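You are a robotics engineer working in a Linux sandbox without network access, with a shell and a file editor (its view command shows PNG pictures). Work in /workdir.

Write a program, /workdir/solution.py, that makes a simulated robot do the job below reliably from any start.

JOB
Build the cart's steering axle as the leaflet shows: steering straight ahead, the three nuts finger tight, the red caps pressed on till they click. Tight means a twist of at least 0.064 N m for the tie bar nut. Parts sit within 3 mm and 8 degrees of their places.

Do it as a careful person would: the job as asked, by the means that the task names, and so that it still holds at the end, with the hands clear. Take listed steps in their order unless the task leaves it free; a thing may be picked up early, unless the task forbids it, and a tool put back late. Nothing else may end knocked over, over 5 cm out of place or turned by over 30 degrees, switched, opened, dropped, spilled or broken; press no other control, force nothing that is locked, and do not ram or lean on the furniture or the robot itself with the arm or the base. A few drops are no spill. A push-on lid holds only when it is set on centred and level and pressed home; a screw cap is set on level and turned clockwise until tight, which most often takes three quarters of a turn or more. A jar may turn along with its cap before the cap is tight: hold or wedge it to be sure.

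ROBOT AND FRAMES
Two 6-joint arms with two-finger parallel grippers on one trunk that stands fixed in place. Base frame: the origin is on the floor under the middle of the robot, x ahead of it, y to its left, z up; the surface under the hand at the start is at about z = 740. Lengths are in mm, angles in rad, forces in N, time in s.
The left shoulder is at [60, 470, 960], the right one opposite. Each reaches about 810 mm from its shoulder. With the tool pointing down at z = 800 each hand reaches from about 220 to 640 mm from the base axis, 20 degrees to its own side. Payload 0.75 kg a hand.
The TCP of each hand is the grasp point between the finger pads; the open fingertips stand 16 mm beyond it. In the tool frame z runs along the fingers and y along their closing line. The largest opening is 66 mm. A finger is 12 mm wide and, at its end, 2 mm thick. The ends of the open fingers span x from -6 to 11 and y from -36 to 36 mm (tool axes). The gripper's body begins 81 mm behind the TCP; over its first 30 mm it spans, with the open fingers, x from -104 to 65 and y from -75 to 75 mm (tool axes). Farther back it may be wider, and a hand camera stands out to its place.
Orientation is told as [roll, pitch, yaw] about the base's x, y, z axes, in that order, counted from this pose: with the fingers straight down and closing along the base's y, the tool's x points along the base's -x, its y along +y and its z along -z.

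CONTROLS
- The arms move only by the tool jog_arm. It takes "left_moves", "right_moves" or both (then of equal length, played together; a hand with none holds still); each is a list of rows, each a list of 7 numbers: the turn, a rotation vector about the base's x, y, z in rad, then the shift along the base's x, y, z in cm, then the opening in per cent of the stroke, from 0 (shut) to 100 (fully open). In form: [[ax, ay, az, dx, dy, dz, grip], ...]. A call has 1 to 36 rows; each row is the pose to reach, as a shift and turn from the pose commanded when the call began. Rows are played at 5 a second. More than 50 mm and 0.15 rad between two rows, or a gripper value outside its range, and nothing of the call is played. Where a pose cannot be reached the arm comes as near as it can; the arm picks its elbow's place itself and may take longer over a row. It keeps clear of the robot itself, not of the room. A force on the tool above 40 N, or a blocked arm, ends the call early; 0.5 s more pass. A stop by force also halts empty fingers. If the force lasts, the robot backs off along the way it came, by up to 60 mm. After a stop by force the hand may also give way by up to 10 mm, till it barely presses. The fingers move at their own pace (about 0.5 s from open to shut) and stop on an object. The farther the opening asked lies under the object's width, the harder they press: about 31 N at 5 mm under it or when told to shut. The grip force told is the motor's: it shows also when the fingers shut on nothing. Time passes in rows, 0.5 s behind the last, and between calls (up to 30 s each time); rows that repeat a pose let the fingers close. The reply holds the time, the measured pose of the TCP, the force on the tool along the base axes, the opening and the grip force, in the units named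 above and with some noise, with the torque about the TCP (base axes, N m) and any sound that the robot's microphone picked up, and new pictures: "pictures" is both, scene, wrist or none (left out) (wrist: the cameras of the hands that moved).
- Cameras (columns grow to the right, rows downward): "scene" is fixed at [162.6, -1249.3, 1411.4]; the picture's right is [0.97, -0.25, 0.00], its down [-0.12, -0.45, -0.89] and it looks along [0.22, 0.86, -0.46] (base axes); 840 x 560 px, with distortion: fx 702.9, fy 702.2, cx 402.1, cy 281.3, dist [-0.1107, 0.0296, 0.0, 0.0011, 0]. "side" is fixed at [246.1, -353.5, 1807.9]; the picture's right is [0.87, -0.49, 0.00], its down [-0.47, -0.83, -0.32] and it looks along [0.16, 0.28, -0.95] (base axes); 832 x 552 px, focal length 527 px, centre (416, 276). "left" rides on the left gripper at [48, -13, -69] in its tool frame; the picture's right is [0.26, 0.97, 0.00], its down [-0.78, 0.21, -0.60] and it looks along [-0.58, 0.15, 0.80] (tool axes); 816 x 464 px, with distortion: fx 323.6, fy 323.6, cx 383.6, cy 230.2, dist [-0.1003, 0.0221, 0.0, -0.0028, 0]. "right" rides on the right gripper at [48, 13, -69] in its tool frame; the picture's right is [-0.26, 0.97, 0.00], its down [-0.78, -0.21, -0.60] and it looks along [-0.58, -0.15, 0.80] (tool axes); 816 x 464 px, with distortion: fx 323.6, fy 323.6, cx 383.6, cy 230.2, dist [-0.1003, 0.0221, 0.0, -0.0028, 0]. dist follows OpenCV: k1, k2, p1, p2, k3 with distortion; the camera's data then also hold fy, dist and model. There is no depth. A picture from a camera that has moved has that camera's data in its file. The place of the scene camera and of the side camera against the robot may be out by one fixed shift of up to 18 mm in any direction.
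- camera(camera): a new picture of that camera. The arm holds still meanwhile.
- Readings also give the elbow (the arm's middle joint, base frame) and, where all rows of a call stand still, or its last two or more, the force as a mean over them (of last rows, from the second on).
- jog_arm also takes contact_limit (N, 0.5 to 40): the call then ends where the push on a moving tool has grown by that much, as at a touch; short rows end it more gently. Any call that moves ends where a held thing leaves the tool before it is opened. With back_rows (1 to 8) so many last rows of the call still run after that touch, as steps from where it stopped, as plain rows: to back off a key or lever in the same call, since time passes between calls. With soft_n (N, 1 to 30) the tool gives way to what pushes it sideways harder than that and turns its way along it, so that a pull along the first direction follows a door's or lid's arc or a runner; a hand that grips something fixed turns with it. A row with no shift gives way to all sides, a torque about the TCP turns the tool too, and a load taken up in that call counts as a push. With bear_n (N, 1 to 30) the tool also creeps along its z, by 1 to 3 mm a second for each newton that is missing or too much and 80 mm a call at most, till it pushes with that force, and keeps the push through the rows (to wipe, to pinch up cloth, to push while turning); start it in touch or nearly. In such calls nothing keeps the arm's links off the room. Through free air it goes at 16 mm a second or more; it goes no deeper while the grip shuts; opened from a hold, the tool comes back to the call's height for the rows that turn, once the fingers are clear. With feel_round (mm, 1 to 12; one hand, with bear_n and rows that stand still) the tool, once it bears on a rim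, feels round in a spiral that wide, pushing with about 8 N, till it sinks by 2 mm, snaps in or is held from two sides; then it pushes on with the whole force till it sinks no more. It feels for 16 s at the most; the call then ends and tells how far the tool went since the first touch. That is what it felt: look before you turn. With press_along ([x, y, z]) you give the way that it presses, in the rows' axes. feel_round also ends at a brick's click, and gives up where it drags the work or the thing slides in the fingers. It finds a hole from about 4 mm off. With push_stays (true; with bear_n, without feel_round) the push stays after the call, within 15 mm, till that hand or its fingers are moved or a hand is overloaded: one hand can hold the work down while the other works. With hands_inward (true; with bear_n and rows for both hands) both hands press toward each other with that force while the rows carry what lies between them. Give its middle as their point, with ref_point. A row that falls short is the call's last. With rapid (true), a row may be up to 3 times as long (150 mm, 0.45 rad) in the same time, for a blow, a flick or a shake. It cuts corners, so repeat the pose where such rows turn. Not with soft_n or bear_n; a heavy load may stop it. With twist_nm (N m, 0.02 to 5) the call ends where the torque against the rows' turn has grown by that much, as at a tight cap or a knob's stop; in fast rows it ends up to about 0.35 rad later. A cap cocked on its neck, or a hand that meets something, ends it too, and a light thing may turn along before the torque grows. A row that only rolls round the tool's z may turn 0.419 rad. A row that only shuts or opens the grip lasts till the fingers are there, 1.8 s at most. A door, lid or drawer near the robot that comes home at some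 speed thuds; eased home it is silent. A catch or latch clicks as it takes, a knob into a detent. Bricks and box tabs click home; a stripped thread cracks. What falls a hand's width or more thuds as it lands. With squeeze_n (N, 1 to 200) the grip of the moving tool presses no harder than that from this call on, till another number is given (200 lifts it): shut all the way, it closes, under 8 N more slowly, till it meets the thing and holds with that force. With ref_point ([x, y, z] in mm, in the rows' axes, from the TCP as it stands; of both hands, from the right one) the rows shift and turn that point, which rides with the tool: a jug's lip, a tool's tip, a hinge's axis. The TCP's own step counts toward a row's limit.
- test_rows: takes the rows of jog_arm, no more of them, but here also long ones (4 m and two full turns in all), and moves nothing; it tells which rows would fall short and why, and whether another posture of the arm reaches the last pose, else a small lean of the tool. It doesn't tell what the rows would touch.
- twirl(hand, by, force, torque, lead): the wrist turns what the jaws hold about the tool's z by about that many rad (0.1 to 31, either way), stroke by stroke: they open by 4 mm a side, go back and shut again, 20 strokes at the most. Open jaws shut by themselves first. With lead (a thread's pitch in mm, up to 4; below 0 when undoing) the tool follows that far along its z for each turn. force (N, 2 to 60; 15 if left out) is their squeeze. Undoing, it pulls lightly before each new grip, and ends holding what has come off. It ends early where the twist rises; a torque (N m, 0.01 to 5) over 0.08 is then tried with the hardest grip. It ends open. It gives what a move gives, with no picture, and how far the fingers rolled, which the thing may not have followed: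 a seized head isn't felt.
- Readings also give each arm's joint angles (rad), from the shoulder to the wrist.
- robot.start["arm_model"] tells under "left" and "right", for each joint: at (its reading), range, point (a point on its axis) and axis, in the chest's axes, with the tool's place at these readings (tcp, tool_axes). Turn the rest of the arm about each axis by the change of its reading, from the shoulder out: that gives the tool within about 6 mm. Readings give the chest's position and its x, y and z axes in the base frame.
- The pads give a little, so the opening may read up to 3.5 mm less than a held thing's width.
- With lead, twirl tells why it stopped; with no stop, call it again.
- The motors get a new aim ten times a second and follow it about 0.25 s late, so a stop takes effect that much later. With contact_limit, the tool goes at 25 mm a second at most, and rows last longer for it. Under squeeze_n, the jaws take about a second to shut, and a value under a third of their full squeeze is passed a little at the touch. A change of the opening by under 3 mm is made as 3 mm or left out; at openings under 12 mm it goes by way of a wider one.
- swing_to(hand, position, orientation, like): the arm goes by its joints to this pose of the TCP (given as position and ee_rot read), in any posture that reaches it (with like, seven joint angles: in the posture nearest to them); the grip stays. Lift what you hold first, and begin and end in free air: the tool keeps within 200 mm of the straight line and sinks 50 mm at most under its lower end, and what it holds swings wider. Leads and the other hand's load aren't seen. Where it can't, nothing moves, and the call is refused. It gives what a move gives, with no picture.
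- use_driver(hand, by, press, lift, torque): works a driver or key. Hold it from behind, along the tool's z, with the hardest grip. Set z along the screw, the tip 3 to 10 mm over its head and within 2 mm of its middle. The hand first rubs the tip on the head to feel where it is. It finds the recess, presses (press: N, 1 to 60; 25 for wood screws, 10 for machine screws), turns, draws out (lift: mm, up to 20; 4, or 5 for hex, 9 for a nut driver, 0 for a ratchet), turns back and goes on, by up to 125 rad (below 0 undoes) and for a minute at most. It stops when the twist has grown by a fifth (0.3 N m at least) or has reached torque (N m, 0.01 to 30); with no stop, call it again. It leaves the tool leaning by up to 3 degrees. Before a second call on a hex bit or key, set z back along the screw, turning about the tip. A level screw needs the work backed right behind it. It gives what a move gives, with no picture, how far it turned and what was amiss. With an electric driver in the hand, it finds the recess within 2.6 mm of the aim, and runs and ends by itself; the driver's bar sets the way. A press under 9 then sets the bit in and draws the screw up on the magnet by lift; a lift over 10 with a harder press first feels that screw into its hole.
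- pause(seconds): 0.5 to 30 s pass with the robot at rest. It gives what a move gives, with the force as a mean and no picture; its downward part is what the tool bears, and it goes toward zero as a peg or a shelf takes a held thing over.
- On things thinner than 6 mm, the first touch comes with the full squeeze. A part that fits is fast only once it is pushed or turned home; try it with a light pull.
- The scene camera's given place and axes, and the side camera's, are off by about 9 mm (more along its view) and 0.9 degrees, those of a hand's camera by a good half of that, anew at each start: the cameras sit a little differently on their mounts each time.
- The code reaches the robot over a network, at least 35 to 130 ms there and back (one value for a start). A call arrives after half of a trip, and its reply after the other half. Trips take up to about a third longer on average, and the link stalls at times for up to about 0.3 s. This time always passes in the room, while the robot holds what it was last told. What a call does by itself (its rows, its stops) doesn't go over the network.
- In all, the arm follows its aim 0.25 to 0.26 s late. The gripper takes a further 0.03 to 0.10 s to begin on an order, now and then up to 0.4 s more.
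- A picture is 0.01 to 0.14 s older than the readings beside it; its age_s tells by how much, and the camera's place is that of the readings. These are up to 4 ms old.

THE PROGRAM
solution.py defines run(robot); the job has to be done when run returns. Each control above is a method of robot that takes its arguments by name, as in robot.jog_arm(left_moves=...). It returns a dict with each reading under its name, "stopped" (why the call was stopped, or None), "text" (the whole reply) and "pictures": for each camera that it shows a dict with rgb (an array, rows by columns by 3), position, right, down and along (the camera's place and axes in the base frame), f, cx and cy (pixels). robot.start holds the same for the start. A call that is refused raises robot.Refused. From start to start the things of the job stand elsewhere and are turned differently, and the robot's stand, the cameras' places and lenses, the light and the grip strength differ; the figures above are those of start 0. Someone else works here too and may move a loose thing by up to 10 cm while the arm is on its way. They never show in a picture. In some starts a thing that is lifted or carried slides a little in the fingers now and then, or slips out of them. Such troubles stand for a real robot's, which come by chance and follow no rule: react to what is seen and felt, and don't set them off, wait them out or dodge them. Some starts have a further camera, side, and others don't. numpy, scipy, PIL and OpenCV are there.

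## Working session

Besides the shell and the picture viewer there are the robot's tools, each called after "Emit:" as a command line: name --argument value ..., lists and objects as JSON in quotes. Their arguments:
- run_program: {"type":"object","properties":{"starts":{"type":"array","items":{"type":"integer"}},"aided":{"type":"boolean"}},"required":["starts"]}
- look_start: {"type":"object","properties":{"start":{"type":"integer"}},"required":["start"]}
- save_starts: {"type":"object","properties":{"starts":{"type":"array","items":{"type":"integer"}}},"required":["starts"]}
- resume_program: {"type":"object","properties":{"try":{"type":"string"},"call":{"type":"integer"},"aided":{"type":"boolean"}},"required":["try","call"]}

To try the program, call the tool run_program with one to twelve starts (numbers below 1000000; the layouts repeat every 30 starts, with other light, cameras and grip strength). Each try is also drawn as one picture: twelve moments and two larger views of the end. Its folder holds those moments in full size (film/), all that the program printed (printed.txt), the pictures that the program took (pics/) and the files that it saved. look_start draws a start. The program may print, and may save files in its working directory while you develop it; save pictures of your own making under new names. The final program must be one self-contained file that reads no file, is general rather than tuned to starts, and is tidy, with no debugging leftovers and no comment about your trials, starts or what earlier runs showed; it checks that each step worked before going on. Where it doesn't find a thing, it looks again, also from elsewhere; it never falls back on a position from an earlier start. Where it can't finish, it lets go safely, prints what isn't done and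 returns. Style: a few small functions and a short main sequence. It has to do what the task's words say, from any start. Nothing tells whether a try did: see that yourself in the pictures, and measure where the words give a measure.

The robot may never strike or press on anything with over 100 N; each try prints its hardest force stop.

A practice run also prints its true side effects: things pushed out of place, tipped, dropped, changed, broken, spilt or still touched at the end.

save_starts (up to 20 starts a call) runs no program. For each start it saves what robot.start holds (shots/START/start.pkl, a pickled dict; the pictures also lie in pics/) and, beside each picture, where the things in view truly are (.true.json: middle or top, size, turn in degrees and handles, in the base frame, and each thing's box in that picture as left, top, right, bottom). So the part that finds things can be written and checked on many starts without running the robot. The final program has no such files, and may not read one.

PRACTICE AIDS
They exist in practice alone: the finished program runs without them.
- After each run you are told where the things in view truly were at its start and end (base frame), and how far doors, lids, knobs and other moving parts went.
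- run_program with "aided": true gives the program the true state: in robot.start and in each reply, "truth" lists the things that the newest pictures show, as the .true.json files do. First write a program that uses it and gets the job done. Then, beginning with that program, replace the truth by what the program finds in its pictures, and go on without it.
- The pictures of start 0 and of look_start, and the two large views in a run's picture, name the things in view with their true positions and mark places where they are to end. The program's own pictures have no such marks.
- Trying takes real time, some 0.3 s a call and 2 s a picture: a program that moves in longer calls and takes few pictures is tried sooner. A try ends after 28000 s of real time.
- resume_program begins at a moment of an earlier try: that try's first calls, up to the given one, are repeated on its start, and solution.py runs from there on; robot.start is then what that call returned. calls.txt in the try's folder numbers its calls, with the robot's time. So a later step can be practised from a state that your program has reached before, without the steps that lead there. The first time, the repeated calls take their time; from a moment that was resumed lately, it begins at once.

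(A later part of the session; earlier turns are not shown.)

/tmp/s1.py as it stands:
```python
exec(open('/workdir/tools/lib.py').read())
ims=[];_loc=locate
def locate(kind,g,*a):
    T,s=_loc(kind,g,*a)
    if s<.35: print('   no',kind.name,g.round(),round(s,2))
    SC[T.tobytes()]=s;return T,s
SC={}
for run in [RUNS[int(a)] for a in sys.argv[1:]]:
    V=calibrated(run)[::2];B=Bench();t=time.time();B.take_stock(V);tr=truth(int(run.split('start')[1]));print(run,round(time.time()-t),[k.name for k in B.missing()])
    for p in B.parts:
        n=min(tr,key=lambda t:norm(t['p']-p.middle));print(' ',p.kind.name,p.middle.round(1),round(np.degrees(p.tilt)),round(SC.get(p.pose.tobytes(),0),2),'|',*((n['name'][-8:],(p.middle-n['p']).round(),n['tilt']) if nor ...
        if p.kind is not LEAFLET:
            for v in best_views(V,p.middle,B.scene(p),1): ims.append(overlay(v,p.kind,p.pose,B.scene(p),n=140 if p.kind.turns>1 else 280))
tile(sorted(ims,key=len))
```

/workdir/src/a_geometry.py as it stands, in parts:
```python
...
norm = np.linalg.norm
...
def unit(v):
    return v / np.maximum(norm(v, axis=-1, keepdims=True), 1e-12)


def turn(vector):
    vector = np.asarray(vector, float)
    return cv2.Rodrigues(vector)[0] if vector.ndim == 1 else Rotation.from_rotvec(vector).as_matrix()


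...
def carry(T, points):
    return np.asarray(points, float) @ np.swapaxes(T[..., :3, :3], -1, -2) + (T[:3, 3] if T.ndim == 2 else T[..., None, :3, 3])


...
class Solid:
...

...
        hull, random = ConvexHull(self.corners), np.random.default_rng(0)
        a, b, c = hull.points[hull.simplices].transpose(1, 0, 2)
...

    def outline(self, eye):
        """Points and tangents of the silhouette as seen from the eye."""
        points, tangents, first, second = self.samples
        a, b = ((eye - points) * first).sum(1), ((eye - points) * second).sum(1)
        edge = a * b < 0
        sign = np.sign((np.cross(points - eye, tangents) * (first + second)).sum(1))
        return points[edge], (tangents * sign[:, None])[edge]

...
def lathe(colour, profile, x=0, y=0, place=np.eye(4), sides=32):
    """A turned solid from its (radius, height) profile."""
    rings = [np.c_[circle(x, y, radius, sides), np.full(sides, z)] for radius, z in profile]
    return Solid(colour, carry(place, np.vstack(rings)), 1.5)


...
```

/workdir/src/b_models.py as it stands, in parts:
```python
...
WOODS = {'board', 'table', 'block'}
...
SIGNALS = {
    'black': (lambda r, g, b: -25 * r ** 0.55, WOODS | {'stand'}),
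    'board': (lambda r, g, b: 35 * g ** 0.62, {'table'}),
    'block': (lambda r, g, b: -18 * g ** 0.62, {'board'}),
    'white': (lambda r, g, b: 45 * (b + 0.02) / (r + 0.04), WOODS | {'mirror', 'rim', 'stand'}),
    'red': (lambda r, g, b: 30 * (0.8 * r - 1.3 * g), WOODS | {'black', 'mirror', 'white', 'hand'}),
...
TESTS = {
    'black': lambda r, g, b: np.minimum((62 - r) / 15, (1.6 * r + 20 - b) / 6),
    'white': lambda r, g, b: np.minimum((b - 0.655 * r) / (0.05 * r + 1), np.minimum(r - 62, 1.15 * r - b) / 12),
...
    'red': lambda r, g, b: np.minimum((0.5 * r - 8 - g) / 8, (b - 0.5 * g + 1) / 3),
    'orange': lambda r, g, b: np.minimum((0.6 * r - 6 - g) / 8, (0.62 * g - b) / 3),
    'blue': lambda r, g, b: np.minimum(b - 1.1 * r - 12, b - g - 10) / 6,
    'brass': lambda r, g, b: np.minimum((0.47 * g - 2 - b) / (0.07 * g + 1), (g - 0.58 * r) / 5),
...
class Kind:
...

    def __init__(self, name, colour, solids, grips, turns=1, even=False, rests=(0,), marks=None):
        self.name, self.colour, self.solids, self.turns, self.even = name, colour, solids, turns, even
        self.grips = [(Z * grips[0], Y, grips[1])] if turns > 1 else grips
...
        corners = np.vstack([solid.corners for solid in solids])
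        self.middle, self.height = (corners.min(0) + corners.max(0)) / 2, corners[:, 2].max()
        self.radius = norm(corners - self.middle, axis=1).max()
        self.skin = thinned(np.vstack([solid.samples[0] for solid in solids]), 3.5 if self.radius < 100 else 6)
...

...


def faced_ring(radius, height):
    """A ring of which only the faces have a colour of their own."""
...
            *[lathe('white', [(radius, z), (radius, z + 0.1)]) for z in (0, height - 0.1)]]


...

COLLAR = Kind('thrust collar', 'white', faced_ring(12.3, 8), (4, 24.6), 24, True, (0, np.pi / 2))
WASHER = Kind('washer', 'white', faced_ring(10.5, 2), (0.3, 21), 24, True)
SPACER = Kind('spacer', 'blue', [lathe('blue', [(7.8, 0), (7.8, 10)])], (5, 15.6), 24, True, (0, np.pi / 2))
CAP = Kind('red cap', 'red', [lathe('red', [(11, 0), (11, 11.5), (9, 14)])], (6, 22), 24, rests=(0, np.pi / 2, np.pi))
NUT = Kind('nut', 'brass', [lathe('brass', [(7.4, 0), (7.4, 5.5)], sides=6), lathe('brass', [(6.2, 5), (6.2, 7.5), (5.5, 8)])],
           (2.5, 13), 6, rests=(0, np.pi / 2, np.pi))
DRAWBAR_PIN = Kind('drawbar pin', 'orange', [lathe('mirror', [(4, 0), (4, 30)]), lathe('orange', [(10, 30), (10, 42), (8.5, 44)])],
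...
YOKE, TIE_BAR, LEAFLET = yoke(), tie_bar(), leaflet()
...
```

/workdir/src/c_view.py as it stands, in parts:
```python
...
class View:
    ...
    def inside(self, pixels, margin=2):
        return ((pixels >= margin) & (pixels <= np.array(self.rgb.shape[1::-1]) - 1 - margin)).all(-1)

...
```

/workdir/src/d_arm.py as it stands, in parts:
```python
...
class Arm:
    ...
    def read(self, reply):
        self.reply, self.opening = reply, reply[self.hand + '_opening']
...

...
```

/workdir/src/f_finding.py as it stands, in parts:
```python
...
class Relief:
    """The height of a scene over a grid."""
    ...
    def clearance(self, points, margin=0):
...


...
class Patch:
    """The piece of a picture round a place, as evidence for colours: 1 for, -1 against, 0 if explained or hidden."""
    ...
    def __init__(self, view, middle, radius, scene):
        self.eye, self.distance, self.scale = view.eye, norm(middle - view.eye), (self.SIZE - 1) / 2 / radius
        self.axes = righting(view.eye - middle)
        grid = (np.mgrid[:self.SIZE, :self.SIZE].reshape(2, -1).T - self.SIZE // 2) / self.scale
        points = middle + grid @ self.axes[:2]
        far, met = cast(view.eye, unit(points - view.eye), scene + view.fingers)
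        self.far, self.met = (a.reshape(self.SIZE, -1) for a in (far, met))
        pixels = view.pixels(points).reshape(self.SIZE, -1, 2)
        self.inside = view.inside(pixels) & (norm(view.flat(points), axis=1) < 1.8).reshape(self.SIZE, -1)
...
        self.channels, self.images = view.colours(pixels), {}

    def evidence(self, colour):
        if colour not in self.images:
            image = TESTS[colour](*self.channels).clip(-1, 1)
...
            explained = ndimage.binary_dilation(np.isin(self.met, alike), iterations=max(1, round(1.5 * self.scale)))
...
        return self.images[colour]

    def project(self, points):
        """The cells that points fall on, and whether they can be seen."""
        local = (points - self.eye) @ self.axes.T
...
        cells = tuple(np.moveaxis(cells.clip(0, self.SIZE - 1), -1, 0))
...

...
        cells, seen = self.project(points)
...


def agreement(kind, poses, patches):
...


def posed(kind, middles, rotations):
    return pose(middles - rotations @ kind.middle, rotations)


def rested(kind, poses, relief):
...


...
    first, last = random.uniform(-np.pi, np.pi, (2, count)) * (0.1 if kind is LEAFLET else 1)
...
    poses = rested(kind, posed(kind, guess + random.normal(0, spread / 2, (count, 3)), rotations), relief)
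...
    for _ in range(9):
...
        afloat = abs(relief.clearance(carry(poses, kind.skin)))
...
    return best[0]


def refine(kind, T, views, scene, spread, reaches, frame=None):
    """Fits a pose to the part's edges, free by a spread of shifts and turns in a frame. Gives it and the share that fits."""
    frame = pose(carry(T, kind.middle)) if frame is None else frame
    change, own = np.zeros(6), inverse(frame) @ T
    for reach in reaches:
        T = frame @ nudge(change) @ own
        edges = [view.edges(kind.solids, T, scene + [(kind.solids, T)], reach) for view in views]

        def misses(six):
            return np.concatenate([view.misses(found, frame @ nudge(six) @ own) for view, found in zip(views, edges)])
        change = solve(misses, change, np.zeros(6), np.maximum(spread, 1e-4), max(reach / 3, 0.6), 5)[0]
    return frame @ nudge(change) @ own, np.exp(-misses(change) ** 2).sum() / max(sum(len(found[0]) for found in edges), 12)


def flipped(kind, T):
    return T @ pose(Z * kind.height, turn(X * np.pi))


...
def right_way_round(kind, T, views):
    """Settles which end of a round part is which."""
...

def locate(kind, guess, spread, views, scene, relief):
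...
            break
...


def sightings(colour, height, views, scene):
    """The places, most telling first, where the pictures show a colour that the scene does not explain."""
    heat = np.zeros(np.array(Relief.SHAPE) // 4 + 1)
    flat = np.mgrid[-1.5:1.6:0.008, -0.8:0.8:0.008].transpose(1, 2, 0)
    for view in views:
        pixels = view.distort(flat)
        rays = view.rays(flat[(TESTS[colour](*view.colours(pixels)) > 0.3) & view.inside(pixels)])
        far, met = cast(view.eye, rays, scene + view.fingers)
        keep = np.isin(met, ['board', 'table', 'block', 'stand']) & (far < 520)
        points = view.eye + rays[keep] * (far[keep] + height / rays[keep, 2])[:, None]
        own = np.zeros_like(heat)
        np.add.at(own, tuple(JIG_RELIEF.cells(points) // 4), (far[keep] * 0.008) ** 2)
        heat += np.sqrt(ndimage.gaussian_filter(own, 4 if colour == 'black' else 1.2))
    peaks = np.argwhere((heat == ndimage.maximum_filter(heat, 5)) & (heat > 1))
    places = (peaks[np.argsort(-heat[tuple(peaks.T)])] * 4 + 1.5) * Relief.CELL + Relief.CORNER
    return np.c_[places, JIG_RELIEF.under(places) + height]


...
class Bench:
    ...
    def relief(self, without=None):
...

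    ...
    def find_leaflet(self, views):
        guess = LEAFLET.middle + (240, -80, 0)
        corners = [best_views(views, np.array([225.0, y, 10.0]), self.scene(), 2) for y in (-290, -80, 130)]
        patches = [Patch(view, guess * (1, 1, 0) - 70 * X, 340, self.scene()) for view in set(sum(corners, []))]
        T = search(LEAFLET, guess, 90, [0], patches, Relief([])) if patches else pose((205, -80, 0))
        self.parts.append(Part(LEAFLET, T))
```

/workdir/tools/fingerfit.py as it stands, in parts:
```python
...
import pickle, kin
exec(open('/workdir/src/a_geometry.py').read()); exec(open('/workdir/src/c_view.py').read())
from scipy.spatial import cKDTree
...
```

View /workdir/v/a.png

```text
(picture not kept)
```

```bash
cd /workdir
python3 - <<'E'
def sub(f,a,b):
    s=open(f).read();assert a in s,a;open(f,'w').write(s.replace(a,b))
def between(f,a,b,new):
    s=open(f).read();i=s.index(a);j=s.index(b,i);open(f,'w').write(s[:i]+new+s[j:])
f='src/a_geometry.py'
between(f,'    def surface(self','    def outline','''    def surface(self, cell):
        """Patches of the faces, about a cell wide: their middles, and their normals times their areas."""
        hull, random = ConvexHull(self.corners), np.random.default_rng(0)
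        a, b, c = hull.points[hull.simplices].transpose(1, 0, 2)
        areas = norm(np.cross(b - a, c - a), axis=1) / 2
        faces = random.choice(len(areas), 20000, p=areas / areas.sum())
        points = (hull.points[hull.simplices[faces]] * random.dirichlet(np.ones(3), len(faces))[..., None]).sum(1)
        normals = hull.equations[faces, :3]
        keys = np.c_[np.floor((points - self.middle) / cell), (1.3 * normals).round()]
        groups = np.unique(keys, axis=0, return_inverse=True)[1].ravel()
        sums = np.array([np.bincount(groups, column) for column in np.c_[points, normals, np.ones(len(faces))].T]).T
        sums = sums[sums[:, 6] > 0.15 * np.median(sums[:, 6])]
        return sums[:, :3] / sums[:, 6:], sums[:, 3:6] * areas.sum() / len(faces)

''')
f='src/b_models.py'
between(f,'        self.marks = marks or','def faced_ring','''        self.marks = marks or [self.open_surface(solid) for solid in solids if solid.colour in TESTS]

    def open_surface(self, solid):
        """The patches of one of its solids that no other hides."""
        points, areas = solid.surface(np.clip(self.radius / 4.5, 2, 0.6 * solid.radius))
        hidden = [(points @ other.planes[:, :3].T + other.planes[:, 3] < 0.02).all(1) for other in self.solids if other is not solid]
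        keep = ~np.any(hidden + [np.zeros(len(points), bool)], 0)
        return solid.colour, points[keep], areas[keep] * (3 if solid.colour == 'brass' else 1)


''')
sub(f,"""    return [lathe('mirror', [(radius - 0.05, 0.1), (radius - 0.05, height - 0.1)]),""","""    return [lathe('rim', [(radius - 0.05, 0.1), (radius - 0.05, height - 0.1)]),""")
sub(f,"WOODS | {'mirror'}),","WOODS | {'mirror', 'rim', 'stand'}),")
sub(f,"""    'red': lambda r, g, b: np.minimum((0.5""","""    'rim': lambda r, g, b: TESTS['white'](r, g, b),
    'red': lambda r, g, b: np.minimum((0.5""")
sub(f,"'black': (lambda r, g, b: -17 * r, WOODS)","'black': (lambda r, g, b: -25 * r ** 0.55, WOODS | {'stand'})")
sub(f,"(b - 1.5 * r - 14) / 8","np.minimum(b - 1.1 * r - 12, b - g - 10) / 6")
f='src/f_finding.py'
between(f,'    def evidence(self','def posed(','''    def evidence(self, colour):
        if colour not in self.images:
            image = TESTS[colour](*self.channels).clip(-1, 1)
            alike = [colour, 'paper', 'hand', ''] + ['mirror', 'rim', 'white'] * (colour in ('white', 'rim', 'brass'))
            explained = ndimage.binary_dilation(np.isin(self.met, alike), iterations=max(1, round(1.5 * self.scale)))
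            image = np.where(explained, image.clip(None, 0), image)
            image[ndimage.binary_fill_holes(image > 0) & (image <= 0)] = 0.6
            self.images[colour] = cv2.GaussianBlur(image.astype('f4'), (0, 0), 0.8)
        return self.images[colour]

    def project(self, points):
        """The cells that points fall on, and whether they can be seen."""
        local = (points - self.eye) @ self.axes.T
        cells = (local[..., :2] * (self.distance * self.scale / -local[..., 2:]) + self.SIZE / 2).astype(int)
        cells = tuple(np.moveaxis(cells.clip(0, self.SIZE - 1), -1, 0))
        return cells, self.inside[cells] & (self.far[cells] > self.stretch[cells] * -local[..., 2] - 8)

    def vote(self, colour, points, areas):
        """The evidence over the area that each set of surface patches covers, and that area."""
        cells, seen = self.project(points)
        covered = (areas @ self.axes[2]).clip(0)
        if colour in ('white', 'rim'):
            covered *= (unit(areas)[..., 2] * 2 + (0.7 if colour == 'white' else -0.3)).clip(0, 1)
        return (self.evidence(colour)[cells] * seen * covered).sum(-1), (covered * np.where(seen, 1, 0.3)).sum(-1)


def agreement(kind, poses, patches):
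    """For each pose, the area over which the pictures agree with a part's colours less that where they do not, and its area."""
    total = np.zeros((2, len(poses)))
    for colour, points, areas in kind.marks:
        points, areas = carry(poses, points), areas @ np.swapaxes(poses[:, :3, :3], 1, 2)
        total += np.sum([patch.vote(colour, points, areas) for patch in patches], 0)
    return total


''')
sub(f,"        self.channels, self.images =","        self.stretch = norm(points - view.eye, axis=1).reshape(self.SIZE, -1) / self.distance\n        self.channels, self.images =")
between(f,'def search(','def refine(','''def search(kind, guess, spread, tilts, patches, relief):
    """The pose near a guessed middle, at rest with about one of these tilts, that agrees best with the pictures."""
    random, count = np.random.default_rng(0), 500 if kind.turns > 1 else 2500
    first, last = random.uniform(-np.pi, np.pi, (2, count)) * (0.1 if kind is LEAFLET else 1)
    rotations = Rotation.from_euler('ZYZ', np.c_[first, random.choice(tilts, count), last]).as_matrix()
    poses = rested(kind, posed(kind, guess + random.normal(0, spread / 2, (count, 3)), rotations), relief)
    shift, angle, free = spread / 3, 0.35, Z if len(tilts) == 1 else 1
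    for _ in range(9):
        overlap, area = agreement(kind, poses, patches)
        afloat = abs(relief.clearance(carry(poses, kind.skin)))
        best = poses[np.argsort(0.025 * afloat.clip(0, 8) * area.mean() - overlap)[:20]]
        shift, angle, children = shift * 0.7, angle * 0.72, best[(random.random(200) ** 2 * 20).astype(int)]
        middles = carry(children, [kind.middle])[:, 0] + random.normal(0, shift, (200, 3)) * (1, 1, 0.5)
        children = posed(kind, middles, turn(random.normal(0, angle, (200, 3)) * free) @ children[:, :3, :3])
        floating = 0 if len(tilts) == 1 else 80
        poses = np.concatenate([best, children[:floating], rested(kind, children[floating:], relief)])
    return best[0]


''')
between(f,'def levelled(','def flipped(','')
between(f,'def locate(','def sightings(','''def locate(kind, guess, spread, views, scene, relief):
    """A part's pose near a guessed middle, and how well it agrees with the pictures, up to 1."""
    patches, found = [Patch(view, guess, kind.radius + 1.5 * spread, scene) for view in views], []
    for tilts in kind.rests + [kind.slants]:
        level = len(tilts) == 1
        T = search(kind, guess, spread, tilts, patches, relief)
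        spreads = [3, 3, 0.4, 0, 0, 0.3] if level else [3, 3, 1.5] + [3 / kind.radius] * 3
        T, share = refine(kind, T, views, scene, spreads, (5, 3, 2))
        overlap, area = agreement(kind, T[None], patches)[:, 0]
        found.append((T, overlap / max(area, 1), max(overlap, 0) * (share + 0.3) * (1.1 if level else 1)))
        if found[0][1] < -0.3:
            break
    T, score, _ = max(found, key=lambda entry: entry[2])
    return right_way_round(kind, T, views), score


''')
sub(f,"search(LEAFLET, guess, 90, patches, Relief([]))[0]","search(LEAFLET, guess, 90, [0], patches, Relief([]))")
f='src/b_models.py'
sub(f,"        corners = np.vstack([solid.corners for solid in solids])\n","""        self.rests = [[tilt] for tilt in rests]
        self.slants = [0.4, 0.8, 1.2, 1.9, 2.3, 2.7] if turns > 1 else [0.1, 0.2, 0.35, 0.55]
        corners = np.vstack([solid.corners for solid in solids])
""")
sub(f,"turns=1, even=False, bore=0.0, marks=None):","turns=1, even=False, rests=(0,), marks=None):")
sub(f,"self.turns, self.even, self.bore = name, colour, solids, turns, even, bore","self.turns, self.even = name, colour, solids, turns, even")
s=open(f).read()
s=s.replace(", bore=6.5","").replace(", bore=4.5","").replace("True, 7.2)","True, (0, np.pi / 2))").replace("True, 4.3)","True)").replace("True, 4.8)","True, (0, np.pi / 2))").replace("(6, 22), 24)","(6, 22), 24, rests=(0, np.pi / 2, np.pi))").replace("6, bore=4.8)","6, rests=(0, np.pi / 2, np.pi))").replace("(35, 20), 24)","(35, 20), 24, rests=(0, 1.37, np.pi))")
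open(f,'w').write(s)
E
timeout 560 python3 /tmp/s1.py 0 3 | grep -v '   no'
```

```text
006_start0 33 ['red cap', 'spacer', 'nut']
  leaflet [347.  -43.6 116.6] 0 0 | 2
  tie bar [152.4   0.1  15.9] 0 0.73 |  tie bar [ 1.  0. -0.] 0 -180
  washer [ -43.1 -232.8    8.4] 0 0.84 | r washer [ 2. -1. -2.] 0 -86
  washer [ -42.6 -284.3    8.2] 0 0.59 | r washer [ 2. -0. -2.] 0 12
  washer [ -42.8 -336.4    8.1] 0 0.54 | r washer [ 2. -0. -2.] 0 -58
  yoke [ 120.3 -405.8   16. ] 0 0.6 | ing yoke [-1.  0.  0.] 0 170
  right knuckle [ 173.  -250.2   16.1] 0 0.47 |  knuckle [2. 1. 0.] 0 113
  left knuckle [123.8 290.3  16.2] 0 0.53 |  knuckle [1. 0. 0.] 0 143
  drawbar pin [-142.  -127.1    9.5] 0 0.81 | wbar pin [ 2. -0. -0.] 0 145
  red cap [ -1.  295.9   6.8] 0 0.53 | 166
  thrust collar [-31.  219.9   4. ] 0 0.82 | t collar [ 2. -0. -0.] 0 77
  thrust collar [ 273.5 -249.3    6.5] 74 0.46 | 97
  thrust collar [-124.   302.8    4.1] 3 0.87 | t collar [ 2. -0.  0.] 0 118
  nut [   5.4 -321.2    3.4] 159 0.41 | 97
007_start34 36 ['yoke', 'spacer', 'thrust collar', 'nut']
  leaflet [363.3 -92.8 116.6] 0 0 | 18
  tie bar [152.4   1.8  15.6] 0 0.69 |  tie bar [ 1.  2. -0.] 0 -180
  washer [ -42.9 -232.3    8.6] 0 0.78 | r washer [ 2. -0. -1.] 0 -138
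  washer [ -42.9 -284.2    8.8] 5 0.61 | r washer [ 2. -0. -1.] 0 124
  right knuckle [ 148.3 -299.3   16.2] 0 0.49 |  knuckle [1. 2. 0.] 0 98
  left knuckle [108.4 293.4  15.8] 0 0.64 |  knuckle [ 2. -1. -0.] 0 0
  drawbar pin [-145.1 -198.3    9.5] 0 0.73 | wbar pin [ 2. -0. -0.] 0 -173
  red cap [-91.  -67.8   6.7] 0 0.45 | 48
  red cap [-73.9  59.1   6.8] 0 0.45 | 67
  red cap [-165.2  136.6   -4.9] 180 0.48 | gpin cap [ 2. -0.  0.] 180 39
  spacer [-149.1  194.9   -6.9] 0 0.41 | k spacer [ 2. -0.  0.] 0 165
  washer [ 50.3 227.6   5.2] 22 0.51 | t collar [3. 3. 1.] 0 135
  thrust collar [-13.2 346.8   4.4] 3 0.72 | t collar [ 2. -0.  0.] 0 -61
  thrust collar [-89.1 321.4   4.2] 4 0.76 | t collar [ 2. -1.  0.] 0 132
  nut [  -9.4 -312.5    2.6] 152 0.49 | 167
```

View /workdir/v/a.png

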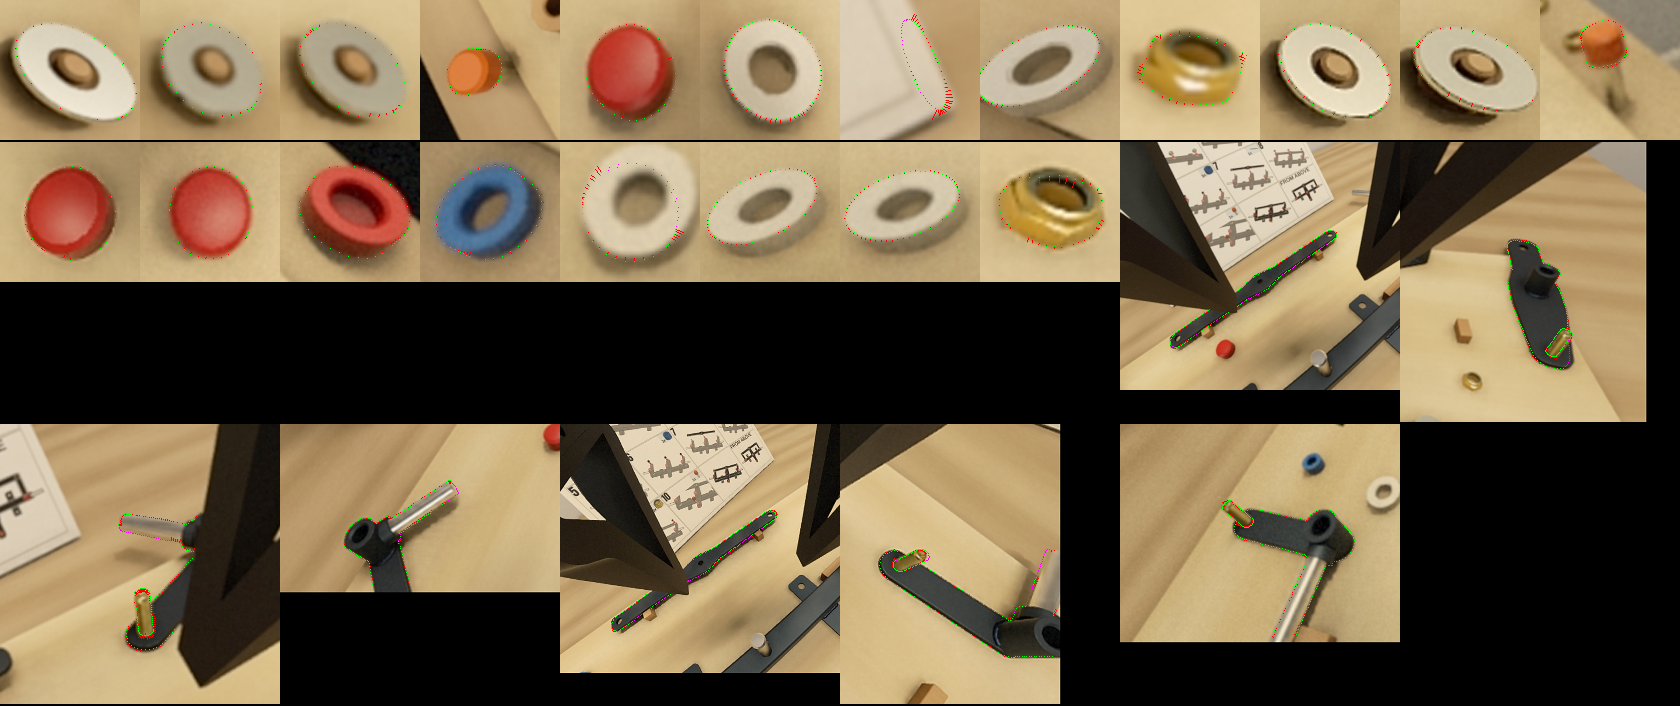

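```bash
cd /workdir && wc -l src/* tools/*
```

```text
  168 src/a_geometry.py
  147 src/b_models.py
  131 src/c_view.py
  147 src/d_arm.py
   49 src/e_calibration.py
  266 src/f_finding.py
    3 tools/exp.sh
   57 tools/exp1.py
   51 tools/fingerfit.py
   47 tools/fitkin.py
   21 tools/geo.py
   63 tools/jigfit.py
   20 tools/kin.py
   75 tools/lib.py
   33 tools/mock.py
   17 tools/o2.py
   31 tools/ortho.py
   67 tools/sfm.py
   15 tools/watchdog.txt
 1408 total
```

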